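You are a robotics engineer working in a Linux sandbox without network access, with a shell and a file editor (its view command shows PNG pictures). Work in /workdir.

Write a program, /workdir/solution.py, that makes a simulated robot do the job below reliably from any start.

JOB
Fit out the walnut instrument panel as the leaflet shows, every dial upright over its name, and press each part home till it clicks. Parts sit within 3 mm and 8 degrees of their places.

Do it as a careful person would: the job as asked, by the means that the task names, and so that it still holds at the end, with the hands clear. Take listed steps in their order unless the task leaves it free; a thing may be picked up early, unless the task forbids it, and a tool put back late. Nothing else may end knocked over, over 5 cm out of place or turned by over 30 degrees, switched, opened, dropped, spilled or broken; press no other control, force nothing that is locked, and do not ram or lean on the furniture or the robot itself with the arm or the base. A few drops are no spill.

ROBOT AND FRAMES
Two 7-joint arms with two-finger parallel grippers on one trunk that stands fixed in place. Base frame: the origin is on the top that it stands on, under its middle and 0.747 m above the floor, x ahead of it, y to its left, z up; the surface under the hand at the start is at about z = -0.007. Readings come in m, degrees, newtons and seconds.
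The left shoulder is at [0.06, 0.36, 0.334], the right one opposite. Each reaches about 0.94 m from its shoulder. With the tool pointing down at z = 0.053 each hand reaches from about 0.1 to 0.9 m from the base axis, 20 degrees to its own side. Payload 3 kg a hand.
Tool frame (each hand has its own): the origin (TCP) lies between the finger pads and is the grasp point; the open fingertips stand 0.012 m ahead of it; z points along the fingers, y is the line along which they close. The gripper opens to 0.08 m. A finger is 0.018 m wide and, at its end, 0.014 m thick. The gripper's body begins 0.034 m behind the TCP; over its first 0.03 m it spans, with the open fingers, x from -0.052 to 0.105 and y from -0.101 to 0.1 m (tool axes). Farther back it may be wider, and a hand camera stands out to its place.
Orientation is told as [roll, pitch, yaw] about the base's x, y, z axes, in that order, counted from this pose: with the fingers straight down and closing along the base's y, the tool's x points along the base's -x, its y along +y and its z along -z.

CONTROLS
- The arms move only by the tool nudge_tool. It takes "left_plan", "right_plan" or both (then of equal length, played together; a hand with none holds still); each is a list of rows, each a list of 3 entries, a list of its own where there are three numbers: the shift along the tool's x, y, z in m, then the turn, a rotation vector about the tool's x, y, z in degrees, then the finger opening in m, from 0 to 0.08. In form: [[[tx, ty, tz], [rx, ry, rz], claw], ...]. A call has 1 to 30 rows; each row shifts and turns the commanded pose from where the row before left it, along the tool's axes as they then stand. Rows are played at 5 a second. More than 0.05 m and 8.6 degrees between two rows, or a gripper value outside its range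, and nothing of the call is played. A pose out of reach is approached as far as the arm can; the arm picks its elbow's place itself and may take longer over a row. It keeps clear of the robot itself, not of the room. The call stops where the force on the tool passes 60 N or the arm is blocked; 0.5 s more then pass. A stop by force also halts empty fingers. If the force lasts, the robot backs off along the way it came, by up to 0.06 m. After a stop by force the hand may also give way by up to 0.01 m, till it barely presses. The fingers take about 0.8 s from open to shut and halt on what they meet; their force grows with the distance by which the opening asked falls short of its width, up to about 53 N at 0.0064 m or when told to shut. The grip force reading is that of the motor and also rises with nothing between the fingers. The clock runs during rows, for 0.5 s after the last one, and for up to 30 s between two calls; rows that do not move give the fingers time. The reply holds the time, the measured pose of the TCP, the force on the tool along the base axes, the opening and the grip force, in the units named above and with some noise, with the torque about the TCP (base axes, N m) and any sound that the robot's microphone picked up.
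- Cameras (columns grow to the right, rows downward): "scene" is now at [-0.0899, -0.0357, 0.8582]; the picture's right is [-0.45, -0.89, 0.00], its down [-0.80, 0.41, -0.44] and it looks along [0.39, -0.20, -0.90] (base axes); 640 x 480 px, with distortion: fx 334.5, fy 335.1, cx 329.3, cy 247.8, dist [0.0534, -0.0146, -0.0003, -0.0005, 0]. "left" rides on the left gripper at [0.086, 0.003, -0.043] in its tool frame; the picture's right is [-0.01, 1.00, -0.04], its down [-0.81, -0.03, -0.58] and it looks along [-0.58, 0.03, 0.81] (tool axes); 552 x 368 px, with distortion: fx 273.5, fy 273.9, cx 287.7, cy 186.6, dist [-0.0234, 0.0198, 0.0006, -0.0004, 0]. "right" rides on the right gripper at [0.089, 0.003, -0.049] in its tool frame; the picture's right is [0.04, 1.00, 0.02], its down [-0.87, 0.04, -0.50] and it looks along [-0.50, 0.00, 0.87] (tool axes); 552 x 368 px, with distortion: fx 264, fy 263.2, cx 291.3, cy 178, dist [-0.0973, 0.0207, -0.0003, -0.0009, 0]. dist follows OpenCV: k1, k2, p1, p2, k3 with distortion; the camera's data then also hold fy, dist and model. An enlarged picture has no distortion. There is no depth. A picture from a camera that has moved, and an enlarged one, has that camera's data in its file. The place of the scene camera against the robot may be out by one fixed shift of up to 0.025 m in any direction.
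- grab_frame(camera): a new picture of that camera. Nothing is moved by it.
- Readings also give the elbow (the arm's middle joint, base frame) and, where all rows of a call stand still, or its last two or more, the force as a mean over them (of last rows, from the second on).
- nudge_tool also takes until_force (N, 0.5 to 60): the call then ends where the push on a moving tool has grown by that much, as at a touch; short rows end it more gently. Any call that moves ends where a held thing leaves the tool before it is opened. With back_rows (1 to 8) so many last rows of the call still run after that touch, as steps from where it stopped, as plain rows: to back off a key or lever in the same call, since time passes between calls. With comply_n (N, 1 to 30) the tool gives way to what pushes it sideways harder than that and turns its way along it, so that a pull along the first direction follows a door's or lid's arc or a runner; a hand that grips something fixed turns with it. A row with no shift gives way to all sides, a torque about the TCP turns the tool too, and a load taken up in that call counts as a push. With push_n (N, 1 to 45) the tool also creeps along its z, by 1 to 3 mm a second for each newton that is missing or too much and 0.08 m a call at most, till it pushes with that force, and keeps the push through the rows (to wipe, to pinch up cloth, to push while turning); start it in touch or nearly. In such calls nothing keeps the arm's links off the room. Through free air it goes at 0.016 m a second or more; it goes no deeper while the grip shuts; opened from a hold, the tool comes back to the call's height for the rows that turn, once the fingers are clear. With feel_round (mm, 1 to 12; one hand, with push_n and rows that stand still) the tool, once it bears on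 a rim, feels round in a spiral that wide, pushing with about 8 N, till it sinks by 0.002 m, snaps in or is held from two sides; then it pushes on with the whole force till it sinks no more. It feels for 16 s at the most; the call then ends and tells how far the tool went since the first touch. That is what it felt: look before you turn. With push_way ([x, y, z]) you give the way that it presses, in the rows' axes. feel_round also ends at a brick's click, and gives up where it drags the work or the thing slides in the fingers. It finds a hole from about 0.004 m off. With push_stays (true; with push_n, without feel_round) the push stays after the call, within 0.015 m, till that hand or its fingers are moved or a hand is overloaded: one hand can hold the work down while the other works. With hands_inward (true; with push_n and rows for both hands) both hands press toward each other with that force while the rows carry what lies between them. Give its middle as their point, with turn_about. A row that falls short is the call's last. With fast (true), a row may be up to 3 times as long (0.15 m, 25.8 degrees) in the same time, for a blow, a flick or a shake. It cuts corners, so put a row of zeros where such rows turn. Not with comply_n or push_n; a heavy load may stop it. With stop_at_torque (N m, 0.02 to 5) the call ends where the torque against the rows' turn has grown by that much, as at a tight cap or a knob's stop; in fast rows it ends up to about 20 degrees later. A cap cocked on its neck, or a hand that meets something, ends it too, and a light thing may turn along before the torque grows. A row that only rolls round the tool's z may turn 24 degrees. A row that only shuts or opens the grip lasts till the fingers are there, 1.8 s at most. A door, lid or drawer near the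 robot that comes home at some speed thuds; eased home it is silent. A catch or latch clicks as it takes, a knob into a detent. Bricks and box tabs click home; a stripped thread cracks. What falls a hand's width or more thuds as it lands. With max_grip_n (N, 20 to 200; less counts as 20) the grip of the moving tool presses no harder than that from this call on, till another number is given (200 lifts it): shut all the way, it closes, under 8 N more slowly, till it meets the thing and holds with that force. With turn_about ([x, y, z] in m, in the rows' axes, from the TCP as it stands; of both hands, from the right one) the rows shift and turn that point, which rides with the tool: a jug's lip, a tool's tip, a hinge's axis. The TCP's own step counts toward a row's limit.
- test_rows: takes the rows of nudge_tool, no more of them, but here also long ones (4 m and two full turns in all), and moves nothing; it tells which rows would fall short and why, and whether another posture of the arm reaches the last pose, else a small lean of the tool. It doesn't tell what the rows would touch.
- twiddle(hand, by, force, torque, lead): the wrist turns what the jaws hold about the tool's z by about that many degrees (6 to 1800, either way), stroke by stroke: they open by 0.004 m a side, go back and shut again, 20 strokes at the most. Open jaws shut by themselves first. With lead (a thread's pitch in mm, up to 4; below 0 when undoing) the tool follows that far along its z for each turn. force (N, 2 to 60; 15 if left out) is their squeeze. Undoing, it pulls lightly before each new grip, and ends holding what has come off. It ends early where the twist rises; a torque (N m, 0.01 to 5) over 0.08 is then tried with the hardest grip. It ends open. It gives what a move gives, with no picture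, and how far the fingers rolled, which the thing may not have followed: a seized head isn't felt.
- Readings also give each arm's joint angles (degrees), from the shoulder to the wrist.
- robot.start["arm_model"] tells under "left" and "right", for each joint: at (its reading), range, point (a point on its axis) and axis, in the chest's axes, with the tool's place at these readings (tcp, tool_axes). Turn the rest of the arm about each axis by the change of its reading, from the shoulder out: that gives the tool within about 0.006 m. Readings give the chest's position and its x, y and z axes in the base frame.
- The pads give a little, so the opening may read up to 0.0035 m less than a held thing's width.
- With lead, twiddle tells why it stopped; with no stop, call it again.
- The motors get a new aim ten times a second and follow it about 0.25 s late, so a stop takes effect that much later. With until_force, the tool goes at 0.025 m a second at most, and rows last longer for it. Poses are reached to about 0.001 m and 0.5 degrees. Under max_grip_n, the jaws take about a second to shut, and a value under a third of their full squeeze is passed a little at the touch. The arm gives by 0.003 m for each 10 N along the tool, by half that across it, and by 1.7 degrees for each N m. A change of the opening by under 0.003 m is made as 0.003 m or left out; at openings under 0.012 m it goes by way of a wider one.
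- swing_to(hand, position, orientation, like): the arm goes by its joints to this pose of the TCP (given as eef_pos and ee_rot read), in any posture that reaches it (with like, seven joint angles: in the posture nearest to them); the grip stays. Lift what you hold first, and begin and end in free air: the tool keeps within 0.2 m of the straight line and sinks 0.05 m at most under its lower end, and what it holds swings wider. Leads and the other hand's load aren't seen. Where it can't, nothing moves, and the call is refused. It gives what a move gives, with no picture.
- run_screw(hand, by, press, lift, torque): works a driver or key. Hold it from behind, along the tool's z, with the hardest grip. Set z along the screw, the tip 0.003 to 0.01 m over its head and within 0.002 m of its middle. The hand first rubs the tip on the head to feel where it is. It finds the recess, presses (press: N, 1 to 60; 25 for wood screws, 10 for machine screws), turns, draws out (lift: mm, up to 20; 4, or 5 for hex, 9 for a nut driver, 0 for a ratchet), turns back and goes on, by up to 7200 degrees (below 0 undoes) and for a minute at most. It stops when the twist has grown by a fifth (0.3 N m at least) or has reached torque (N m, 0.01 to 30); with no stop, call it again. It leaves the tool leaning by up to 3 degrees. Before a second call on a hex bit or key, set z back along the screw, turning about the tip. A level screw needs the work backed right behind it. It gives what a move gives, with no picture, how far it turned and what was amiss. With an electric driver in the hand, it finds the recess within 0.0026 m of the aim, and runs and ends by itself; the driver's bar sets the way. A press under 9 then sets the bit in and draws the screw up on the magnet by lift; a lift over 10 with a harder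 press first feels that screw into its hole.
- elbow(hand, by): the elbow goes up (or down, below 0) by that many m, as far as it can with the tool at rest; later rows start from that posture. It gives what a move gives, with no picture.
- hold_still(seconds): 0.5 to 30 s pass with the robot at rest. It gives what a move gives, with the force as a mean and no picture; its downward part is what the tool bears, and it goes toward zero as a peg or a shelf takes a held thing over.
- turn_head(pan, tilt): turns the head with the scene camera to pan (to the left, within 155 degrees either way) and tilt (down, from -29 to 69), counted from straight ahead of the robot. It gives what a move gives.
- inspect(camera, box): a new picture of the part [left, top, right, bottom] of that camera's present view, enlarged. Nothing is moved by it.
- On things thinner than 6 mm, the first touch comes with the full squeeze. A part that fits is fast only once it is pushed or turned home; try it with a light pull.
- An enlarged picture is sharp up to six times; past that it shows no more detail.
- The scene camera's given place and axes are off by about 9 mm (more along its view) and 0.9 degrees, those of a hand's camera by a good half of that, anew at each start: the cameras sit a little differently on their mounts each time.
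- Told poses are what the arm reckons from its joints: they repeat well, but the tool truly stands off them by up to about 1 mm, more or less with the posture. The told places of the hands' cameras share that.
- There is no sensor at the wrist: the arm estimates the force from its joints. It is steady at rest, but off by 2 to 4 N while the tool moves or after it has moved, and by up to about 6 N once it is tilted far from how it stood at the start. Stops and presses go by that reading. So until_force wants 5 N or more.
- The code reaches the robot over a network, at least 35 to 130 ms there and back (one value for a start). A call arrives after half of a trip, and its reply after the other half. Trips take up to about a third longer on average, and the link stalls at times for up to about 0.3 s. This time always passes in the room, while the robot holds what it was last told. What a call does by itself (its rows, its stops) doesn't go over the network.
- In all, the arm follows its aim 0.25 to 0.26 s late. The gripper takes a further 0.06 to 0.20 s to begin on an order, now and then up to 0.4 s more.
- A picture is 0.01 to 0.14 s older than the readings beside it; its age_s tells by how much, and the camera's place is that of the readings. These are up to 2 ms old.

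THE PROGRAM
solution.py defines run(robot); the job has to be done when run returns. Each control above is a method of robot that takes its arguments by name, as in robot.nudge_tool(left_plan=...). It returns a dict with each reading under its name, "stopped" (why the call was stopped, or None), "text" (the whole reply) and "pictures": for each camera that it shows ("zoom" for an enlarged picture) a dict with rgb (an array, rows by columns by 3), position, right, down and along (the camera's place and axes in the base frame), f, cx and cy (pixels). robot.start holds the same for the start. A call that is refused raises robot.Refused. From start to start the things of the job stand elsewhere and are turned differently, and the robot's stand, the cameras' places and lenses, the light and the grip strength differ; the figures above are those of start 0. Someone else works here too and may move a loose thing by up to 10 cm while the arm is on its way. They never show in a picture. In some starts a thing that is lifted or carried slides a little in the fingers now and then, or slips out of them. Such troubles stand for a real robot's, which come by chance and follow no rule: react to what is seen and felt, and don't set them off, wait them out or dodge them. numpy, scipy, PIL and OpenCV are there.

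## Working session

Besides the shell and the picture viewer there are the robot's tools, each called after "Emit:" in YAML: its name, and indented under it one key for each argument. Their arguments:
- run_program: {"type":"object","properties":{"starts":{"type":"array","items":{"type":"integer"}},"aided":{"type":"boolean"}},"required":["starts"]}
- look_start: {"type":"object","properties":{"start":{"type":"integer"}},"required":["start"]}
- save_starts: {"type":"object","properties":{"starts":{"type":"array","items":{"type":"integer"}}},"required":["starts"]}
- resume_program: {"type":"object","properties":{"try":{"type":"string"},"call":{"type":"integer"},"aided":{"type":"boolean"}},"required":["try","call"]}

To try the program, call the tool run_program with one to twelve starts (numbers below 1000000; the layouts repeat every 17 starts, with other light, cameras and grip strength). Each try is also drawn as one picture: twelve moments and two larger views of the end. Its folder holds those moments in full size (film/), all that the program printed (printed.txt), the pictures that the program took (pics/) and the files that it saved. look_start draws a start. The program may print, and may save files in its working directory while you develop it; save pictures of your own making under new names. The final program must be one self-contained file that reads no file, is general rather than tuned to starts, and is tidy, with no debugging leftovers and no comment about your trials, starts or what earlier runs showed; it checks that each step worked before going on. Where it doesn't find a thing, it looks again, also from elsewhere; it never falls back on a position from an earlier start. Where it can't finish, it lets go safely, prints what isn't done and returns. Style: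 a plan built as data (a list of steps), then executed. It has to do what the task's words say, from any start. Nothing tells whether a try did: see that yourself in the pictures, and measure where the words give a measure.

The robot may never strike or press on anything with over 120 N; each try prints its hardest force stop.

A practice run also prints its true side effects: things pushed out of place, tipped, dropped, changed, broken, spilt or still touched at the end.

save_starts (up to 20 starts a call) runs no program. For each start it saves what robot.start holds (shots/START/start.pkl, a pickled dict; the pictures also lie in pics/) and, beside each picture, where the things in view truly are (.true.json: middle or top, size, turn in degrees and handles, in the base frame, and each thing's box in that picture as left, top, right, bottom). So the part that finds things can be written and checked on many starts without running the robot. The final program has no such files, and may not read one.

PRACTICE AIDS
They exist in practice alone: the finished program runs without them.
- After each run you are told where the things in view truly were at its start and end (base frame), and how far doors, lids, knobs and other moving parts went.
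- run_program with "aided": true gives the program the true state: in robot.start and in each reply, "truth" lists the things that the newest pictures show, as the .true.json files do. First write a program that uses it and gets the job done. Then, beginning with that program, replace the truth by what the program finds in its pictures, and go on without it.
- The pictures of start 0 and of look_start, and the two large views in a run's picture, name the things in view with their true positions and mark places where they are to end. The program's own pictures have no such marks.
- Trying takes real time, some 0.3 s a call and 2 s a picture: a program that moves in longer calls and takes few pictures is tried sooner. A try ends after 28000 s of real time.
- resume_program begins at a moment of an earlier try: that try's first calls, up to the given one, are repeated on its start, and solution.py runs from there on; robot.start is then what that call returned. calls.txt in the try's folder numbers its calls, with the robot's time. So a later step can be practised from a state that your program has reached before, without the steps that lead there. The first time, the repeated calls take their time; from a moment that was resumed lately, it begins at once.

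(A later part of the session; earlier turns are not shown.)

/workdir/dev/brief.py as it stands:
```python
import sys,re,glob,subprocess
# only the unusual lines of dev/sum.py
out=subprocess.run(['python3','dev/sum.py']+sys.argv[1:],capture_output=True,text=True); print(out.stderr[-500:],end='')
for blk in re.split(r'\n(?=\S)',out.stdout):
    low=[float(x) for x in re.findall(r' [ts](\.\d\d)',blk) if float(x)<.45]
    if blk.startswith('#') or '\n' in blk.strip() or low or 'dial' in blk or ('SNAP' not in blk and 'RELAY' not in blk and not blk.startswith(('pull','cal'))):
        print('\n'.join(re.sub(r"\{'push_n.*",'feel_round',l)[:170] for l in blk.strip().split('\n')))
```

Emit:
run_program:
  starts: [48,49]
  aided: true

```text
start 48: the program ran to its end; ended at 1058 s after 551 calls; force stops 0; side effects: none; picture: runs/042_start48/film.png
truly, at the start (base frame, m): cream choke pull middle [0.308, 0.144, 0.03], turned 78.0 degrees; fuel gauge middle [0.551, 0.103, 0.018], turned -25.0 degrees; oil gauge middle [0.159, 0.139, 0.022], turned -89.0 degrees; dash clock middle [0.407, 0.116, 0.026], turned -82.0 degrees; water gauge middle [0.501, 0.237, 0.02], turned -116.0 degrees; volt gauge middle [0.355, 0.228, 0.024], turned -66.0 degrees; green warning jewel middle [0.237, -0.47, 0.023], turned -21.0 degrees; red warning jewel middle [0.263, -0.524, 0.023], turned 19.0 degrees; blue warning jewel middle [0.212, -0.556, 0.023], turned 9.0 degrees; yellow warning jewel middle [0.25, -0.567, 0.023], turned 162.0 degrees; orange warning jewel middle [0.225, -0.513, 0.023], turned 159.0 degrees; green warning jewel middle [0.275, -0.481, 0.023], turned 0.0 degrees; black dash rocker middle [0.435, -0.537, 0.014], turned 85.0 degrees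; red dash rocker middle [0.44, -0.474, 0.014], turned 114.0 degrees; black dash rocker middle [0.389, -0.447, 0.014], turned -41.0 degrees; black dash rocker middle [0.643, -0.428, 0.014], turned -58.0 degrees
truly, at the end (base frame, m): cream choke pull middle [0.296, -0.183, 0.069], turned 77.0 degrees; fuel gauge middle [0.376, -0.021, 0.058], turned -84.0 degrees; oil gauge middle [0.385, -0.096, 0.054], turned -85.0 degrees; dash clock middle [0.394, -0.171, 0.05], turned -85.0 degrees; water gauge middle [0.403, -0.247, 0.056], turned -82.0 degrees; volt gauge middle [0.412, -0.322, 0.052], turned -84.0 degrees; green warning jewel middle [0.363, -0.366, 0.065], turned 54.0 degrees; red warning jewel middle [0.327, -0.065, 0.065], turned 65.0 degrees; blue warning jewel middle [0.336, -0.14, 0.065], turned 39.0 degrees; yellow warning jewel middle [0.345, -0.215, 0.065], turned -168.0 degrees; orange warning jewel middle [0.354, -0.291, 0.065], turned -126.0 degrees; green warning jewel middle [0.318, 0.011, 0.065], turned 36.0 degrees; black dash rocker middle [0.282, -0.07, 0.064], turned 96.0 degrees; red dash rocker middle [0.289, -0.126, 0.064], turned 97.0 degrees; black dash rocker middle [0.303, -0.239, 0.064], turned -83.0 degrees; black dash rocker middle [0.309, -0.296, 0.064], turned -83.0 degrees
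Put off: fit the black rocker in seat 4 of its row: no hand can bring the black rocker to its seat.
Put off: fit the black rocker in seat 4 of its row: no hand can bring the black rocker to its seat.

start 49: the program ran to its end; ended at 1011 s after 525 calls; force stops 0; side effects: none; picture: runs/042_start49/film.png
truly, at the start (base frame, m): cream choke pull middle [0.44, 0.15, 0.029], turned -47.0 degrees; fuel gauge middle [0.337, 0.255, 0.016], turned -31.0 degrees; oil gauge middle [0.474, 0.288, 0.021], turned -98.0 degrees; volt gauge middle [0.358, 0.147, 0.023], turned -61.0 degrees; green warning jewel middle [0.257, -0.553, 0.022], turned 146.0 degrees; red warning jewel middle [0.241, -0.508, 0.022], turned -69.0 degrees; blue warning jewel middle [0.314, -0.584, 0.022], turned -21.0 degrees; yellow warning jewel middle [0.297, -0.539, 0.022], turned 53.0 degrees; orange warning jewel middle [0.281, -0.493, 0.022], turned 27.0 degrees; green warning jewel middle [0.273, -0.599, 0.022], turned 93.0 degrees; black dash rocker middle [0.41, -0.579, 0.013], turned 117.0 degrees; red dash rocker middle [0.478, -0.476, 0.013], turned 70.0 degrees; black dash rocker middle [0.377, -0.53, 0.013], turned -79.0 degrees; black dash rocker middle [0.426, -0.459, 0.013], turned -93.0 degrees; chrome choke ferrule middle [0.481, 0.163, 0.033], turned 25.0 degrees; fluted dash knob middle [0.587, -0.477, 0.005], turned -48.0 degrees
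truly, at the end (base frame, m): cream choke pull middle [0.25, -0.177, 0.072], turned -46.0 degrees; fuel gauge middle [0.35, -0.009, 0.06], turned -88.0 degrees; oil gauge middle [0.353, -0.091, 0.055], turned -86.0 degrees; dash clock middle [0.357, -0.173, 0.051], turned -87.0 degrees; water gauge middle [0.36, -0.255, 0.058], turned -87.0 degrees; volt gauge middle [0.363, -0.337, 0.053], turned -88.0 degrees; green warning jewel middle [0.307, -0.38, 0.067], turned 146.0 degrees; red warning jewel middle [0.294, -0.053, 0.067], turned -23.0 degrees; blue warning jewel middle [0.297, -0.134, 0.067], turned 22.0 degrees; yellow warning jewel middle [0.3, -0.216, 0.067], turned 97.0 degrees; orange warning jewel middle [0.303, -0.298, 0.067], turned 103.0 degrees; green warning jewel middle [0.29, 0.029, 0.067], turned 93.0 degrees; black dash rocker middle [0.253, -0.239, 0.067], turned 92.0 degrees; red dash rocker middle [0.248, -0.116, 0.067], turned 92.0 degrees; black dash rocker middle [0.255, -0.3, 0.067], turned -87.0 degrees; black dash rocker middle [0.245, -0.055, 0.067], turned -88.0 degrees
Put off: fit the red rocker in seat 2 of its row: no hand can bring the red rocker to its seat.
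Put off: fit the black rocker in seat 4 of its row: no hand can bring the black rocker to its seat.
Put off: fit the knob in seat 2 of its row: no hand can bring the knob to its seat.
Put off: fit the knob in seat 2 of its row: no hand can bring the knob to its seat.
```

```bash
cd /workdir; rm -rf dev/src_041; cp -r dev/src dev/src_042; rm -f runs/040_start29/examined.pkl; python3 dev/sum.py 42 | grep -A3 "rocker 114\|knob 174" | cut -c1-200
```

```text
black rocker 114 R RELAY c9.1 g0/58 t.86 t.86 t.84 t.86
black rocker 114 R c2.5 g90/26 t.78 t.78 t.77 t.73 c.62 c.61 SNAP@p(-7 0 24)
ferrule 0 L c0.3 g0/0 t.72 t.72 t.74 t.76 c.73 c.73 !c2.0 SNAP@p(-1 6 41)
pull 0 L c0.6 g0/8 t.70 t.70 t.57 t.76 c.60 c.63
knob -174 R c0.6 g0/0 t.64 t.64 t.62 t.72 c.49 c.54 SNAP@p(-5 -6 28)
knob 174 R c3.3 g0/30 t.55 t.55 t.69 t.74 [0.1 0.2 1.3][0 0 0] c.61 c.60 !c1.3 SNAP@p(-7 0 29)
# runs/042_start49
cal {'left': 142, 'right': 111} [307.6 -174.5 70.4] -87.68 1.0776
fuel -152 R c0.6 g60/0 t.75 t.75 t.73 t.75 c.70 c.75 s.71 SNAP@p(-3 0 27)
--
black rocker 114 R RELAY c7.4 g0/8 t.68 t.68 t.51 t.62
black rocker 114 R c4.1 g90/40 t.84 [1.9 -1.1 0][0 0 0.9] t.84 [1.9 -1.1 0][0 0 0.9] t.83 t.83 c.73 c.76 SNAP@p(1 1 2)
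ferrule 0 L c0.2 g0/0 t.90 t.90 t.69 t.85 c.81 c.84 SNAP@p(-2 3 16)
pull 0 L c0.0 g0/0 t.78 t.78 t.38 t.60 c.80 c.79
knob -174 R c0.5 g0/0 t.51 t.51 t.46 t.54 c.44 c.45 !c0.4 SNAP@p(-2 -6 34)
--
knob 174 R c5.6 g0/50 t.45 [-0.2 -3.2 0][0 0 0] t.45 [-0.2 -3.2 0][0 0 0] t.44 t.32 c.38 c.58 [0.7 0 -5.7][0 0.6 0] SNAP@p(2 2 29)
```

Emit:
run_program:
  starts: [51,52,53,54,55,56,57,58,59,60]
  aided: true

```text
start 51: the program ran to its end; ended at 1166 s after 626 calls; force stops 0; side effects: none; picture: runs/043_start51/film.png
truly, at the start (base frame, m): cream choke pull middle [0.475, 0.138, 0.028], turned 159.0 degrees; oil gauge middle [0.593, 0.035, 0.019], turned -87.0 degrees; water gauge middle [0.204, 0.147, 0.017], turned -79.0 degrees; volt gauge middle [0.401, 0.073, 0.021], turned -81.0 degrees; green warning jewel middle [0.216, -0.576, 0.02], turned 33.0 degrees; red warning jewel middle [0.162, -0.656, 0.02], turned 128.0 degrees; blue warning jewel middle [0.126, -0.632, 0.02], turned 149.0 degrees; yellow warning jewel middle [0.181, -0.552, 0.02], turned 151.0 degrees; orange warning jewel middle [0.153, -0.592, 0.02], turned 110.0 degrees; green warning jewel middle [0.189, -0.616, 0.02], turned 2.0 degrees; black dash rocker middle [0.308, -0.573, 0.011], turned -66.0 degrees; red dash rocker middle [0.324, -0.623, 0.011], turned 102.0 degrees; black dash rocker middle [0.324, -0.675, 0.011], turned 67.0 degrees; black dash rocker middle [0.532, -0.488, 0.011], turned -149.0 degrees; chrome choke ferrule middle [0.48, 0.181, 0.032], turned -57.0 degrees; fluted dash knob middle [0.366, -0.529, 0.003], turned -54.0 degrees
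truly, at the end (base frame, m): cream choke pull middle [0.252, -0.216, 0.07], turned 174.0 degrees; fuel gauge middle [0.362, -0.054, 0.058], turned -91.0 degrees; oil gauge middle [0.361, -0.136, 0.054], turned -92.0 degrees; dash clock middle [0.359, -0.218, 0.05], turned -91.0 degrees; water gauge middle [0.358, -0.3, 0.056], turned -91.0 degrees; volt gauge middle [0.357, -0.382, 0.052], turned -91.0 degrees; green warning jewel middle [0.304, -0.012, 0.066], turned 104.0 degrees; red warning jewel middle [0.303, -0.094, 0.066], turned 139.0 degrees; blue warning jewel middle [0.302, -0.176, 0.066], turned -91.0 degrees; yellow warning jewel middle [0.3, -0.258, 0.066], turned -134.0 degrees; orange warning jewel middle [0.299, -0.34, 0.066], turned 140.0 degrees; green warning jewel middle [0.298, -0.422, 0.066], turned 1.0 degrees; black dash rocker middle [0.251, -0.278, 0.065], turned -91.0 degrees; red dash rocker middle [0.253, -0.155, 0.065], turned -91.0 degrees; black dash rocker middle [0.254, -0.093, 0.065], turned 89.0 degrees; black dash rocker middle [0.25, -0.34, 0.065], turned -91.0 degrees
Put off: fit the black rocker in seat 3 of its row: no hand can bring the black rocker to its seat.
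Put off: fit the black rocker in seat 4 of its row: no hand can bring the black rocker to its seat.
Put off: fit the black rocker in seat 4 of its row: no hand can bring the black rocker to its seat.

start 52: the program ran to its end; ended at 1087 s after 558 calls; force stops 2, the hardest at 60 N; side effects: none; picture: runs/043_start52/film.png
truly, at the start (base frame, m): cream choke pull middle [0.162, 0.102, 0.024], turned 37.0 degrees; fuel gauge middle [0.331, 0.179, 0.013], turned -112.0 degrees; oil gauge middle [0.444, 0.11, 0.016], turned -106.0 degrees; dash clock middle [0.198, 0.222, 0.02], turned -90.0 degrees; water gauge middle [0.487, 0.214, 0.014], turned -79.0 degrees; volt gauge middle [0.318, 0.106, 0.018], turned -54.0 degrees; green warning jewel middle [0.267, -0.608, 0.017], turned 61.0 degrees; red warning jewel middle [0.239, -0.558, 0.017], turned 127.0 degrees; blue warning jewel middle [0.285, -0.525, 0.017], turned 131.0 degrees; yellow warning jewel middle [0.248, -0.516, 0.017], turned 172.0 degrees; orange warning jewel middle [0.276, -0.566, 0.017], turned -110.0 degrees; green warning jewel middle [0.23, -0.6, 0.017], turned -130.0 degrees; black dash rocker middle [0.392, -0.49, 0.009], turned -51.0 degrees; red dash rocker middle [0.415, -0.603, 0.009], turned -72.0 degrees; black dash rocker middle [0.466, -0.553, 0.009], turned -59.0 degrees; black dash rocker middle [0.463, -0.34, 0.009], turned -99.0 degrees
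truly, at the end (base frame, m): cream choke pull middle [0.269, -0.191, 0.061], turned 22.0 degrees; fuel gauge middle [0.353, -0.04, 0.051], turned -86.0 degrees; oil gauge middle [0.358, -0.112, 0.047], turned -86.0 degrees; dash clock middle [0.362, -0.185, 0.043], turned -87.0 degrees; water gauge middle [0.367, -0.257, 0.049], turned -85.0 degrees; volt gauge middle [0.372, -0.33, 0.045], turned -86.0 degrees; green warning jewel middle [0.323, -0.369, 0.057], turned 77.0 degrees; red warning jewel middle [0.304, -0.08, 0.057], turned -163.0 degrees; blue warning jewel middle [0.309, -0.152, 0.057], turned 160.0 degrees; yellow warning jewel middle [0.313, -0.224, 0.057], turned -173.0 degrees; orange warning jewel middle [0.318, -0.297, 0.057], turned -35.0 degrees; green warning jewel middle [0.3, -0.007, 0.057], turned -131.0 degrees; black dash rocker middle [0.272, -0.245, 0.057], turned -86.0 degrees; red dash rocker middle [0.265, -0.137, 0.057], turned -86.0 degrees; black dash rocker middle [0.261, -0.082, 0.057], turned -86.0 degrees; black dash rocker middle [0.275, -0.299, 0.057], turned -87.0 degrees
Put off: fit the black rocker in seat 4 of its row: no hand can bring the black rocker to its seat.
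Put off: fit the knob in seat 2 of its row: no hand can bring the knob to its seat.

start 53: the program ran to its end; ended at 952 s after 502 calls; force stops 0; side effects: none; picture: runs/043_start53/film.png
truly, at the start (base frame, m): cream choke pull middle [0.537, 0.379, 0.027], turned 19.0 degrees; fuel gauge middle [0.318, 0.434, 0.016], turned -60.0 degrees; oil gauge middle [0.204, 0.362, 0.02], turned -64.0 degrees; dash clock middle [0.216, 0.291, 0.023], turned -72.0 degrees; water gauge middle [0.463, 0.322, 0.018], turned -100.0 degrees; volt gauge middle [0.34, 0.331, 0.021], turned -87.0 degrees; green warning jewel middle [0.325, -0.322, 0.021], turned -152.0 degrees; red warning jewel middle [0.362, -0.327, 0.021], turned 54.0 degrees; blue warning jewel middle [0.367, -0.285, 0.021], turned 19.0 degrees; yellow warning jewel middle [0.33, -0.281, 0.021], turned -29.0 degrees; orange warning jewel middle [0.358, -0.368, 0.021], turned -35.0 degrees; green warning jewel middle [0.321, -0.364, 0.021], turned -143.0 degrees; black dash rocker middle [0.431, -0.242, 0.013], turned -91.0 degrees; red dash rocker middle [0.431, -0.293, 0.013], turned -107.0 degrees; black dash rocker middle [0.422, -0.362, 0.013], turned -61.0 degrees; black dash rocker middle [0.522, -0.253, 0.013], turned -118.0 degrees
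truly, at the end (base frame, m): cream choke pull middle [0.255, 0.013, 0.064], turned 19.0 degrees; fuel gauge middle [0.341, 0.158, 0.053], turned -89.0 degrees; oil gauge middle [0.344, 0.087, 0.05], turned -87.0 degrees; dash clock middle [0.347, 0.017, 0.046], turned -87.0 degrees; water gauge middle [0.35, -0.054, 0.051], turned -89.0 degrees; volt gauge middle [0.354, -0.125, 0.048], turned -87.0 degrees; green warning jewel middle [0.305, -0.163, 0.06], turned -151.0 degrees; red warning jewel middle [0.292, 0.12, 0.06], turned 24.0 degrees; blue warning jewel middle [0.295, 0.05, 0.06], turned 49.0 degrees; yellow warning jewel middle [0.299, -0.021, 0.06], turned 32.0 degrees; orange warning jewel middle [0.302, -0.092, 0.06], turned -32.0 degrees; green warning jewel middle [0.289, 0.191, 0.06], turned -170.0 degrees; black dash rocker middle [0.257, -0.041, 0.059], turned -87.0 degrees; red dash rocker middle [0.253, 0.065, 0.059], turned -87.0 degrees; black dash rocker middle [0.25, 0.118, 0.059], turned -87.0 degrees; black dash rocker middle [0.26, -0.094, 0.059], turned -87.0 degrees
Put off: fit the oil gauge in seat 2 of its row: no hand can bring the oil gauge to its seat.
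Put off: fit the clock in seat 3 of its row: no hand can bring the clock to its seat.
Put off: fit the oil gauge in seat 2 of its row: no hand can bring the oil gauge to its seat.
Put off: fit the clock in seat 3 of its row: no hand can bring the clock to its seat.
Put off: fit the black rocker in seat 4 of its row: no hand can bring the black rocker to its seat.

start 54: the program ran to its end; ended at 1159 s after 559 calls; force stops 0; side effects: none; picture: runs/043_start54/film.png
truly, at the start (base frame, m): fuel gauge middle [0.496, 0.195, 0.016], turned -101.0 degrees; oil gauge middle [0.164, 0.075, 0.02], turned -117.0 degrees; dash clock middle [0.41, 0.148, 0.023], turned -99.0 degrees; water gauge middle [0.518, 0.04, 0.018], turned -85.0 degrees; volt gauge middle [0.341, 0.086, 0.022], turned -66.0 degrees; green warning jewel middle [0.231, -0.581, 0.021], turned 87.0 degrees; red warning jewel middle [0.261, -0.613, 0.021], turned -55.0 degrees; blue warning jewel middle [0.232, -0.639, 0.021], turned -34.0 degrees; yellow warning jewel middle [0.262, -0.671, 0.021], turned -131.0 degrees; orange warning jewel middle [0.291, -0.645, 0.021], turned -159.0 degrees; green warning jewel middle [0.202, -0.607, 0.021], turned -130.0 degrees; black dash rocker middle [0.541, -0.487, 0.012], turned -113.0 degrees; red dash rocker middle [0.361, -0.567, 0.012], turned 97.0 degrees; black dash rocker middle [0.36, -0.611, 0.012], turned -83.0 degrees; black dash rocker middle [0.417, -0.636, 0.012], turned 77.0 degrees; fluted dash knob middle [0.556, -0.553, 0.005], turned -67.0 degrees
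truly, at the end (base frame, m): cream choke pull middle [0.241, -0.241, 0.066], turned -128.0 degrees; fuel gauge middle [0.33, -0.088, 0.055], turned -88.0 degrees; oil gauge middle [0.334, -0.162, 0.051], turned -86.0 degrees; dash clock middle [0.338, -0.236, 0.047], turned -86.0 degrees; water gauge middle [0.341, -0.31, 0.053], turned -87.0 degrees; volt gauge middle [0.345, -0.384, 0.049], turned -85.0 degrees; green warning jewel middle [0.294, -0.424, 0.062], turned 117.0 degrees; red warning jewel middle [0.279, -0.128, 0.062], turned -54.0 degrees; blue warning jewel middle [0.283, -0.202, 0.062], turned -35.0 degrees; yellow warning jewel middle [0.287, -0.276, 0.062], turned -146.0 degrees; orange warning jewel middle [0.291, -0.35, 0.062], turned -174.0 degrees; green warning jewel middle [0.276, -0.054, 0.062], turned -40.0 degrees; black dash rocker middle [0.247, -0.352, 0.061], turned -87.0 degrees; red dash rocker middle [0.238, -0.185, 0.061], turned 93.0 degrees; black dash rocker middle [0.236, -0.13, 0.061], turned -87.0 degrees; black dash rocker middle [0.244, -0.297, 0.061], turned -87.0 degrees
Put off: fit the black rocker in seat 3 of its row: no hand can bring the black rocker to its seat.
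Put off: fit the black rocker in seat 4 of its row: no hand can bring the black rocker to its seat.
Put off: fit the black rocker in seat 4 of its row: no hand can bring the black rocker to its seat.

start 55: the program ran to its end; ended at 948 s after 506 calls; force stops 3, the hardest at 61 N; side effects: none; picture: runs/043_start55/film.png
truly, at the start (base frame, m): cream choke pull middle [0.442, 0.53, 0.034], turned -100.0 degrees; fuel gauge middle [0.18, 0.474, 0.021], turned -104.0 degrees; oil gauge middle [0.365, 0.443, 0.025], turned -130.0 degrees; dash clock middle [0.28, 0.432, 0.03], turned -91.0 degrees; water gauge middle [0.273, 0.571, 0.023], turned -89.0 degrees; volt gauge middle [0.534, 0.385, 0.027], turned -86.0 degrees; green warning jewel middle [0.237, -0.243, 0.026], turned 77.0 degrees; red warning jewel middle [0.236, -0.194, 0.026], turned 7.0 degrees; blue warning jewel middle [0.194, -0.244, 0.026], turned -149.0 degrees; yellow warning jewel middle [0.239, -0.292, 0.026], turned -17.0 degrees; orange warning jewel middle [0.193, -0.195, 0.026], turned -143.0 degrees; green warning jewel middle [0.195, -0.293, 0.026], turned -115.0 degrees; black dash rocker middle [0.336, -0.245, 0.017], turned 64.0 degrees; red dash rocker middle [0.339, -0.176, 0.017], turned 71.0 degrees; black dash rocker middle [0.314, -0.323, 0.017], turned -136.0 degrees; black dash rocker middle [0.432, -0.164, 0.017], turned -96.0 degrees
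truly, at the end (base frame, m): cream choke pull middle [0.229, 0.141, 0.076], turned -100.0 degrees; fuel gauge middle [0.344, 0.3, 0.064], turned -93.0 degrees; oil gauge middle [0.34, 0.218, 0.06], turned -93.0 degrees; dash clock middle [0.337, 0.136, 0.056], turned -95.0 degrees; water gauge middle [0.333, 0.054, 0.062], turned -93.0 degrees; volt gauge middle [0.329, -0.029, 0.058], turned -93.0 degrees; green warning jewel middle [0.307, 0.34, 0.084], turned 101.0 degrees; red warning jewel middle [0.284, 0.262, 0.072], turned -50.0 degrees; blue warning jewel middle [0.28, 0.179, 0.072], turned 166.0 degrees; yellow warning jewel middle [0.276, 0.097, 0.072], turned -32.0 degrees; orange warning jewel middle [0.273, 0.015, 0.072], turned 172.0 degrees; green warning jewel middle [0.269, -0.067, 0.072], turned -175.0 degrees; black dash rocker middle [0.227, 0.079, 0.071], turned 87.0 degrees; red dash rocker middle [0.232, 0.202, 0.071], turned 87.0 degrees; black dash rocker middle [0.224, 0.017, 0.071], turned -93.0 degrees; black dash rocker middle [0.235, 0.264, 0.071], turned -93.0 degrees
Put off: fit the fuel gauge in seat 1 of its row: no hand can bring the fuel gauge to its seat.
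The green jewel was pressed firmly but has not clicked.
Put off: fit the red jewel in seat 2 of its row: no hand can bring the red jewel to its seat.
Put off: fit the blue jewel in seat 3 of its row: no hand can bring the blue jewel to its seat.
Put off: fit the green jewel in seat 6 of its row: no hand can bring the green jewel to its seat.

start 56: the program ran to its end; ended at 1060 s after 561 calls; force stops 0; side effects: none; picture: runs/043_start56/film.png
truly, at the start (base frame, m): cream choke pull middle [0.209, 0.26, 0.031], turned 133.0 degrees; fuel gauge middle [0.394, 0.279, 0.019], turned -78.0 degrees; oil gauge middle [0.231, 0.192, 0.023], turned -143.0 degrees; dash clock middle [0.465, 0.199, 0.027], turned -97.0 degrees; water gauge middle [0.143, 0.212, 0.021], turned -120.0 degrees; volt gauge middle [0.335, 0.147, 0.025], turned -58.0 degrees; green warning jewel middle [0.263, -0.474, 0.024], turned -151.0 degrees; red warning jewel middle [0.324, -0.538, 0.024], turned -44.0 degrees; blue warning jewel middle [0.265, -0.533, 0.024], turned 112.0 degrees; yellow warning jewel middle [0.234, -0.501, 0.024], turned -56.0 degrees; orange warning jewel middle [0.293, -0.506, 0.024], turned -5.0 degrees; green warning jewel middle [0.295, -0.565, 0.024], turned -144.0 degrees; black dash rocker middle [0.404, -0.568, 0.016], turned -79.0 degrees; red dash rocker middle [0.369, -0.429, 0.016], turned -115.0 degrees; black dash rocker middle [0.438, -0.514, 0.016], turned -107.0 degrees; black dash rocker middle [0.559, -0.429, 0.016], turned -86.0 degrees
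truly, at the end (base frame, m): cream choke pull middle [0.245, -0.144, 0.069], turned 133.0 degrees; fuel gauge middle [0.326, 0.014, 0.058], turned -84.0 degrees; oil gauge middle [0.333, -0.06, 0.054], turned -84.0 degrees; dash clock middle [0.341, -0.134, 0.05], turned -85.0 degrees; water gauge middle [0.349, -0.208, 0.056], turned -85.0 degrees; volt gauge middle [0.357, -0.282, 0.052], turned -85.0 degrees; green warning jewel middle [0.308, -0.324, 0.065], turned -121.0 degrees; red warning jewel middle [0.277, -0.028, 0.065], turned -29.0 degrees; blue warning jewel middle [0.285, -0.102, 0.065], turned 112.0 degrees; yellow warning jewel middle [0.293, -0.176, 0.065], turned -55.0 degrees; orange warning jewel middle [0.3, -0.25, 0.065], turned 10.0 degrees; green warning jewel middle [0.269, 0.046, 0.065], turned -144.0 degrees; black dash rocker middle [0.233, -0.033, 0.065], turned -84.0 degrees; red dash rocker middle [0.239, -0.089, 0.065], turned -84.0 degrees; black dash rocker middle [0.251, -0.2, 0.065], turned -84.0 degrees; black dash rocker middle [0.257, -0.255, 0.065], turned -84.0 degrees
Put off: fit the black rocker in seat 4 of its row: no hand can bring the black rocker to its seat.
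Put off: fit the choke ferrule in seat 1 of its row: no hand can bring the choke ferrule to its seat.
Put off: fit the knob in seat 2 of its row: no hand can bring the knob to its seat.

start 57: the program ran to its end; ended at 910 s after 503 calls; force stops 1, the hardest at 60 N; side effects: none; picture: runs/043_start57/film.png
truly, at the start (base frame, m): cream choke pull middle [0.479, 0.482, 0.026], turned 138.0 degrees; fuel gauge middle [0.618, 0.467, 0.014], turned -59.0 degrees; oil gauge middle [0.313, 0.591, 0.018], turned -131.0 degrees; dash clock middle [0.194, 0.488, 0.022], turned -82.0 degrees; water gauge middle [0.215, 0.581, 0.016], turned -109.0 degrees; volt gauge middle [0.408, 0.47, 0.02], turned -57.0 degrees; green warning jewel middle [0.189, -0.101, 0.019], turned -135.0 degrees; red warning jewel middle [0.167, -0.139, 0.019], turned -131.0 degrees; blue warning jewel middle [0.222, -0.12, 0.019], turned -167.0 degrees; yellow warning jewel middle [0.179, -0.196, 0.019], turned -109.0 degrees; orange warning jewel middle [0.2, -0.158, 0.019], turned -106.0 degrees; green warning jewel middle [0.145, -0.177, 0.019], turned -120.0 degrees; black dash rocker middle [0.317, -0.134, 0.011], turned -84.0 degrees; red dash rocker middle [0.376, -0.169, 0.011], turned -97.0 degrees; black dash rocker middle [0.402, -0.228, 0.011], turned -77.0 degrees; black dash rocker middle [0.49, -0.141, 0.011], turned -131.0 degrees
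truly, at the end (base frame, m): cream choke pull middle [0.259, 0.182, 0.064], turned 137.0 degrees; fuel gauge middle [0.361, 0.326, 0.053], turned -92.0 degrees; oil gauge middle [0.358, 0.252, 0.049], turned -92.0 degrees; dash clock middle [0.356, 0.178, 0.045], turned -91.0 degrees; water gauge middle [0.353, 0.104, 0.051], turned -92.0 degrees; volt gauge middle [0.35, 0.03, 0.047], turned -93.0 degrees; green warning jewel middle [0.31, 0.365, 0.06], turned -75.0 degrees; red warning jewel middle [0.307, 0.291, 0.06], turned -161.0 degrees; blue warning jewel middle [0.304, 0.217, 0.06], turned 133.0 degrees; yellow warning jewel middle [0.302, 0.143, 0.06], turned -124.0 degrees; orange warning jewel middle [0.299, 0.069, 0.06], turned -107.0 degrees; green warning jewel middle [0.296, -0.005, 0.06], turned -120.0 degrees; black dash rocker middle [0.257, 0.126, 0.059], turned -92.0 degrees; red dash rocker middle [0.261, 0.237, 0.059], turned 88.0 degrees; black dash rocker middle [0.263, 0.293, 0.059], turned 87.0 degrees; black dash rocker middle [0.255, 0.071, 0.059], turned -93.0 degrees

start 58: the program ran to its end; ended at 1065 s after 558 calls; force stops 0; side effects: none; picture: runs/043_start58/film.png
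truly, at the start (base frame, m): cream choke pull middle [0.278, 0.401, 0.025], turned -165.0 degrees; fuel gauge middle [0.362, 0.419, 0.013], turned -58.0 degrees; oil gauge middle [0.582, 0.354, 0.017], turned -120.0 degrees; dash clock middle [0.196, 0.316, 0.021], turned -86.0 degrees; water gauge middle [0.477, 0.316, 0.015], turned -97.0 degrees; volt gauge middle [0.376, 0.289, 0.019], turned -49.0 degrees; green warning jewel middle [0.344, -0.298, 0.018], turned -80.0 degrees; red warning jewel middle [0.343, -0.343, 0.018], turned -93.0 degrees; blue warning jewel middle [0.342, -0.389, 0.018], turned 0.0 degrees; yellow warning jewel middle [0.383, -0.344, 0.018], turned -180.0 degrees; orange warning jewel middle [0.382, -0.39, 0.018], turned -39.0 degrees; green warning jewel middle [0.384, -0.299, 0.018], turned -115.0 degrees; black dash rocker middle [0.464, -0.428, 0.01], turned 91.0 degrees; red dash rocker middle [0.44, -0.264, 0.01], turned 100.0 degrees; black dash rocker middle [0.458, -0.343, 0.01], turned -48.0 degrees; black dash rocker middle [0.506, -0.24, 0.01], turned -78.0 degrees
truly, at the end (base frame, m): cream choke pull middle [0.277, 0.006, 0.065], turned 167.0 degrees; fuel gauge middle [0.364, 0.167, 0.054], turned -85.0 degrees; oil gauge middle [0.37, 0.09, 0.05], turned -86.0 degrees; dash clock middle [0.377, 0.014, 0.046], turned -84.0 degrees; water gauge middle [0.383, -0.063, 0.052], turned -87.0 degrees; volt gauge middle [0.389, -0.14, 0.048], turned -85.0 degrees; green warning jewel middle [0.337, -0.182, 0.061], turned -79.0 degrees; red warning jewel middle [0.313, 0.124, 0.061], turned -92.0 degrees; blue warning jewel middle [0.319, 0.048, 0.061], turned 16.0 degrees; yellow warning jewel middle [0.325, -0.029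, 0.061], turned 135.0 degrees; orange warning jewel middle [0.331, -0.106, 0.061], turned -69.0 degrees; green warning jewel middle [0.307, 0.201, 0.061], turned -83.0 degrees; black dash rocker middle [0.267, 0.121, 0.06], turned 95.0 degrees; red dash rocker middle [0.272, 0.063, 0.06], turned 95.0 degrees; black dash rocker middle [0.281, -0.052, 0.06], turned -86.0 degrees; black dash rocker middle [0.286, -0.109, 0.06], turned -85.0 degrees
Put off: fit the clock in seat 3 of its row: no hand can bring the clock to its seat.
Put off: fit the clock in seat 3 of its row: no hand can bring the clock to its seat.

start 59: the program ran to its end; ended at 950 s after 503 calls; force stops 1, the hardest at 60 N; side effects: none; picture: runs/043_start59/film.png
truly, at the start (base frame, m): cream choke pull middle [0.493, 0.042, 0.025], turned 137.0 degrees; fuel gauge middle [0.415, 0.106, 0.012], turned -97.0 degrees; oil gauge middle [0.481, 0.258, 0.017], turned -100.0 degrees; dash clock middle [0.295, 0.114, 0.021], turned -79.0 degrees; water gauge middle [0.18, 0.122, 0.014], turned -62.0 degrees; volt gauge middle [0.358, 0.227, 0.019], turned -72.0 degrees; green warning jewel middle [0.265, -0.501, 0.018], turned 44.0 degrees; red warning jewel middle [0.267, -0.549, 0.018], turned -14.0 degrees; blue warning jewel middle [0.313, -0.596, 0.018], turned 30.0 degrees; yellow warning jewel middle [0.31, -0.547, 0.018], turned 171.0 degrees; orange warning jewel middle [0.308, -0.499, 0.018], turned 116.0 degrees; green warning jewel middle [0.27, -0.598, 0.018], turned -152.0 degrees; black dash rocker middle [0.45, -0.456, 0.008], turned -76.0 degrees; red dash rocker middle [0.452, -0.571, 0.008], turned -98.0 degrees; black dash rocker middle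 [0.436, -0.518, 0.008], turned -113.0 degrees; black dash rocker middle [0.561, -0.469, 0.008], turned -141.0 degrees
truly, at the end (base frame, m): cream choke pull middle [0.273, -0.186, 0.067], turned 137.0 degrees; fuel gauge middle [0.377, -0.021, 0.055], turned -90.0 degrees; oil gauge middle [0.378, -0.103, 0.051], turned -85.0 degrees; dash clock middle [0.38, -0.185, 0.047], turned -89.0 degrees; water gauge middle [0.381, -0.267, 0.053], turned -90.0 degrees; volt gauge middle [0.382, -0.349, 0.049], turned -88.0 degrees; green warning jewel middle [0.325, -0.39, 0.063], turned 105.0 degrees; red warning jewel middle [0.319, -0.063, 0.063], turned 32.0 degrees; blue warning jewel middle [0.321, -0.145, 0.063], turned 28.0 degrees; yellow warning jewel middle [0.322, -0.227, 0.063], turned -103.0 degrees; orange warning jewel middle [0.323, -0.309, 0.063], turned -168.0 degrees; green warning jewel middle [0.318, 0.019, 0.063], turned -138.0 degrees; black dash rocker middle [0.274, -0.248, 0.062], turned 91.0 degrees; red dash rocker middle [0.272, -0.125, 0.062], turned -89.0 degrees; black dash rocker middle [0.271, -0.063, 0.062], turned -89.0 degrees; black dash rocker middle [0.275, -0.309, 0.062], turned -89.0 degrees
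Put off: fit the orange jewel in seat 5 of its row: no hand can bring the orange jewel to its seat.
Put off: fit the black rocker in seat 3 of its row: no hand can bring the black rocker to its seat.
Put off: fit the black rocker in seat 4 of its row: no hand can bring the black rocker to its seat.

start 60: the program ran to its end; ended at 872 s after 488 calls; force stops 0; side effects: none; picture: runs/043_start60/film.png
truly, at the start (base frame, m): cream choke pull middle [0.647, 0.461, 0.031], turned 83.0 degrees; fuel gauge middle [0.537, 0.491, 0.019], turned -71.0 degrees; oil gauge middle [0.384, 0.56, 0.023], turned -124.0 degrees; dash clock middle [0.325, 0.486, 0.027], turned -74.0 degrees; water gauge middle [0.239, 0.542, 0.021], turned -82.0 degrees; volt gauge middle [0.46, 0.462, 0.025], turned -75.0 degrees; green warning jewel middle [0.266, -0.115, 0.024], turned 12.0 degrees; red warning jewel middle [0.279, -0.21, 0.024], turned -117.0 degrees; blue warning jewel middle [0.272, -0.162, 0.024], turned -163.0 degrees; yellow warning jewel middle [0.237, -0.215, 0.024], turned 0.0 degrees; orange warning jewel middle [0.23, -0.168, 0.024], turned 24.0 degrees; green warning jewel middle [0.224, -0.12, 0.024], turned -115.0 degrees; black dash rocker middle [0.398, -0.11, 0.015], turned -104.0 degrees; red dash rocker middle [0.397, -0.183, 0.015], turned -68.0 degrees; black dash rocker middle [0.373, -0.253, 0.015], turned -96.0 degrees; black dash rocker middle [0.464, -0.038, 0.015], turned -119.0 degrees
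truly, at the end (base frame, m): cream choke pull middle [0.281, 0.19, 0.073], turned -22.0 degrees; fuel gauge middle [0.4, 0.342, 0.061], turned -95.0 degrees; oil gauge middle [0.393, 0.262, 0.057], turned -94.0 degrees; dash clock middle [0.387, 0.181, 0.053], turned -95.0 degrees; water gauge middle [0.38, 0.1, 0.059], turned -96.0 degrees; volt gauge middle [0.373, 0.02, 0.055], turned -96.0 degrees; green warning jewel middle [0.347, 0.388, 0.069], turned 117.0 degrees; red warning jewel middle [0.34, 0.307, 0.069], turned -101.0 degrees; blue warning jewel middle [0.333, 0.226, 0.069], turned -178.0 degrees; yellow warning jewel middle [0.326, 0.146, 0.069], turned 15.0 degrees; orange warning jewel middle [0.319, 0.065, 0.069], turned 84.0 degrees; green warning jewel middle [0.312, -0.016, 0.069], turned -145.0 degrees; black dash rocker middle [0.276, 0.13, 0.068], turned -95.0 degrees; red dash rocker middle [0.287, 0.251, 0.068], turned -95.0 degrees; black dash rocker middle [0.292, 0.311, 0.068], turned 85.0 degrees; black dash rocker middle [0.271, 0.069, 0.068], turned -95.0 degrees
```

```bash
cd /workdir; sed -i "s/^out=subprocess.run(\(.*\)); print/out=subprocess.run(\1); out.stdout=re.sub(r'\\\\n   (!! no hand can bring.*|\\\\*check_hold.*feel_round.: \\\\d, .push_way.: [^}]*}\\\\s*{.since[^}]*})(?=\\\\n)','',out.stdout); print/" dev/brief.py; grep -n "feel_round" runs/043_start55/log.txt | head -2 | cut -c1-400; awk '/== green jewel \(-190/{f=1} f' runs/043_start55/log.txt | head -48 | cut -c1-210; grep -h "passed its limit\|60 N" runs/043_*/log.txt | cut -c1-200
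```

```text
400:   589.3 r n2 [235.5 263.6 88.2] [177 6 0]  F[-0 2 1] w24.2/32 {'push_n': 8.0, 'feel_round': 2, 'push_way': [-0.11493715049286658, -0.0017337616657132227, 0.9933712526075364]} stopped in row 2 (right hand): it sank and bears again, or is held from two sides; the commanded pose is now t {'the right tool went since the first touch': [0.0003, -0.0011, -0.0158]}
485:   731.8 l n2 [226.9 78.9 88.5] [-2 8 -0]  F[1 -1 0] w24.7/32 {'push_n': 8.0, 'feel_round': 2, 'push_way': [-0.14090123193758264, -4.336808689942018e-19, 0.9900236577165575]} stopped in row 2 (left hand): the force on the tool passed its limit at 60 N (the readings are from after the {'the left tool went since the first touch': [0.0001, 0.0004, -0.0118]}
== green jewel (-190, -8) left direct cost 4.7 grip [0 40 0] spin 90 from [237 -242 44] width 19.5
  take
   363.2 l n18 [234.9 -242.1 130.8] [-3 40 -0] e[-1.8 0.4 0.0] F[1 0 -1] w30.2/0   
   measure take [0.8 -0.1 -0.0] [-0.0 -0.0 -0.0] share 0.80 TRUE green warning jewel d[-1 -0 1] yaw 77.0/-93 tilt 0
   measure take [0.8 -0.1 -0.0] [-0.0 -0.0 -0.0] share 0.80 TRUE green warning jewel d[-1 -0 1] yaw 77.0/-93 tilt 0
   365.4 l n7 [236.0 -241.8 79.9] [-2 40 0] e[-0.7 0.7 0.6] F[2 -0 -0] w30.2/0   
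   measure take [-0.1 -0.1 0.0] [-0.0 -0.0 0.0] share 0.86 TRUE green warning jewel d[-1 -0 1] yaw 77.0/-93 tilt 0
   measure take [-0.0 -0.1 0.0] [-0.0 -0.0 0.0] share 0.78 TRUE green warning jewel d[-1 -0 1] yaw 77.0/-93 tilt 0
   368.6 l n13 [236.6 -242.4 45.4] [-2 40 0] e[-0.9 0.2 -0.4] F[1 -1 1] w30.2/0 {'until_force': 8.0}  
   369.7 l n1 [237.1 -242.7 45.5] [-2 40 0] e[0.0 -0.2 -0.1] F[2 1 0] w17.5/32   
  insert
   377.5 l n33 [290.4 343.9 128.9] [-3 40 -0] e[3.0 0.1 -2.3] F[-0 -2 0] w17.5/32   
  check_hold
   measure check_hold [-0.1 -0.2 -0.0] [-0.0 -0.0 0.0] share 0.28 TRUE green warning jewel d[-2 0 0] yaw 76.0/-3 tilt 0
   measure check_hold [0.9 -0.0 -3.9] [-0.0 -1.1 0.0] share 0.62 TRUE green warning jewel d[-3 0 4] yaw 76.0/-3 tilt 0
   378.8 l n2 [286.4 344.1 122.7] [-3 41 -0] e[-0.2 0.3 -0.4] F[0 -1 0] w17.5/32   
   381.0 l n17 [286.8 344.0 113.0] [-3 41 -0] e[0.2 0.2 21.2] F[1 0 2] w17.5/32 {'until_force': 8.0} stopped in row 8 (left hand): TOUCH 
  let_go
   382.0 l n1 [286.8 344.1 112.9] [-3 41 -0] e[0.0 0.1 -0.1] F[1 0 2] w25.7/0   
   383.1 l n3 [286.5 343.8 128.8] [-2 41 -0] e[-0.3 -0.2 -0.0] F[2 0 -2] w25.7/0   
  press
   384.3 l n1 [286.6 343.7 128.7] [-3 41 -0] e[-0.0 -0.2 -0.1] F[2 0 -2] w0.0/25   
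   385.1 l n1 [288.2 344.0 128.8] [-3 40 0] e[-0.4 0.3 0.1] F[-0 -0 -1] w0.0/26   
   388.7 l n15 [288.5 343.8 100.8] [-2 40 0] e[-0.1 0.1 -0.5] F[0 0 1] w0.0/25 {'until_force': 8.0}  
   389.9 l n3 [288.7 343.8 100.3] [-3 40 -0] e[-0.0 -0.1 3.4] F[-2 0 13] w0.0/25   
   391.0 l n3 [288.9 343.9 100.2] [-3 40 -0] e[0.5 0.0 4.1] F[-6 1 34] w0.0/25   
   392.3 l n3 [284.2 344.1 97.4] [-3 41 -1] e[-3.5 -0.0 1.4] F[0 -1 1] w0.0/0  stopped in row 3 (left hand): the force on the tool passed its limit at 61 N (the readings are from after the 
   393.5 l n3 [285.3 344.0 124.5] [-3 41 -1] e[-0.3 0.3 0.5] F[1 -1 -1] w0.0/0   
  press
   394.2 l n1 [285.3 343.8 124.5] [-3 41 -1] e[-0.2 -0.0 0.3] F[1 -1 -2] w0.0/0   
   395.0 l n1 [288.5 343.9 124.5] [-3 40 -0] e[-0.1 0.2 0.0] F[0 0 0] w0.0/0   
   398.2 l n13 [288.7 343.5 101.7] [-3 40 0] e[0.1 -0.2 0.4] F[-0 -0 0] w0.0/0 {'until_force': 8.0}  
   399.3 l n3 [288.0 343.0 97.7] [-3 40 0] e[-0.7 -0.5 0.4] F[1 2 1] w0.0/0   
   400.5 l n3 [288.6 343.6 96.9] [-3 40 -0] e[0.1 0.0 3.6] F[-2 0 16] w0.0/0   
   401.6 l n3 [288.8 343.6 96.8] [-3 40 -1] e[0.6 -0.1 4.1] F[-7 1 34] w0.0/0   
   402.8 l n3 [284.7 343.8 94.7] [-4 40 -1] e[-2.7 0.0 2.1] F[-13 0 44] w0.0/0   
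   404.2 l n3 [284.4 344.1 93.8] [-4 40 -2] e[2.3 0.2 3.0] F[1 -1 -1] w0.0/0  stopped in row 3 (left hand): the force on the tool passed its limit at 61 N (the readings are from after the 
   405.6 l n4 [288.9 343.0 128.7] [-4 40 -1] e[0.3 -0.5 0.2] F[1 0 -1] w0.0/0   
!! TROUBLE no hand can bring the red jewel to its seat
!! TROUBLE no hand can bring the blue jewel to its seat
   411.3 l n16 [310.7 428.1 700.1] [0 18 0] e[0.7 -1.9 0.1] F[-0 -0 -0] w0.0/0   
== yellow jewel (38, -8) right direct cost 4.6 grip [0 40 0] spin 105 from [238 -292 44] width 19.5
  take
   416.2 r n19 [237.9 -291.5 130.9] [12 40 -0] e[-0.2 0.0 0.1] F[0 1 1] w30.7/0   
   measure take [0.7 0.5 0.0] [0.0 -0.0 0.0] share 0.69 TRUE yellow warning jewel d[0 -1 1] yaw -17.0/-93 tilt 0
   measure take [0.7 0.5 0.0] [0.0 -0.0 0.0] share 0.69 TRUE yellow warning jewel d[0 -1 1] yaw -17.0/-93 tilt 0
   418.3 r n7 [238.3 -291.4 79.8] [12 40 -0] e[0.2 0.1 0.5] F[0 0 1] w30.7/0   
   measure take [0.0 -0.2 0.0] [0.0 -0.0 -0.0] share 0.68 TRUE yellow warning jewel d[0 -1 1] yaw -17.0/-93 tilt 0
   665.5 r n3 [260.9 -81.8 85.5] [4 -0 0] e[0.0 0.9 3.6] F[2 -1 1] w0.0/0  stopped in row 3 (right hand): the force on the tool passed its limit at 60 N (the readings are from after the {'heard': 'sna
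   953.3 r n3 [267.8 -193.0 99.9] [64 22 0] e[0.5 1.4 5.2] F[2 1 -0] w0.0/0  stopped in row 3 (right hand): the force on the tool passed its limit at 60 N (the readings are from after the 
   392.3 l n3 [284.2 344.1 97.4] [-3 41 -1] e[-3.5 -0.0 1.4] F[0 -1 1] w0.0/0  stopped in row 3 (left hand): the force on the tool passed its limit at 61 N (the readings are from after the 
   404.2 l n3 [284.4 344.1 93.8] [-4 40 -2] e[2.3 0.2 3.0] F[1 -1 -1] w0.0/0  stopped in row 3 (left hand): the force on the tool passed its limit at 61 N (the readings are from after the 
   731.8 l n2 [226.9 78.9 88.5] [-2 8 -0]  F[1 -1 0] w24.7/32 {'push_n': 8.0, 'feel_round': 2, 'push_way': [-0.14090123193758264, -4.336808689942018e-19, 0.9900236577165575]} stopped in row 2 (left ha
   834.8 l n3 [258.7 181.5 101.9] [-62 22 0] e[0.7 -2.1 4.2] F[-2 0 10] w0.0/0  stopped in row 3 (left hand): the force on the tool passed its limit at 60 N (the readings are from after the 
   625.2 r n2 [272.0 -125.1 79.3] [1 8 -0]  F[0 1 -1] w24.1/38 {'push_n': 8.0, 'feel_round': 2, 'push_way': [-0.13744454603714665, 0.0017287642628805281, 0.9905079546065069]} stopped in row 2 (right h
```

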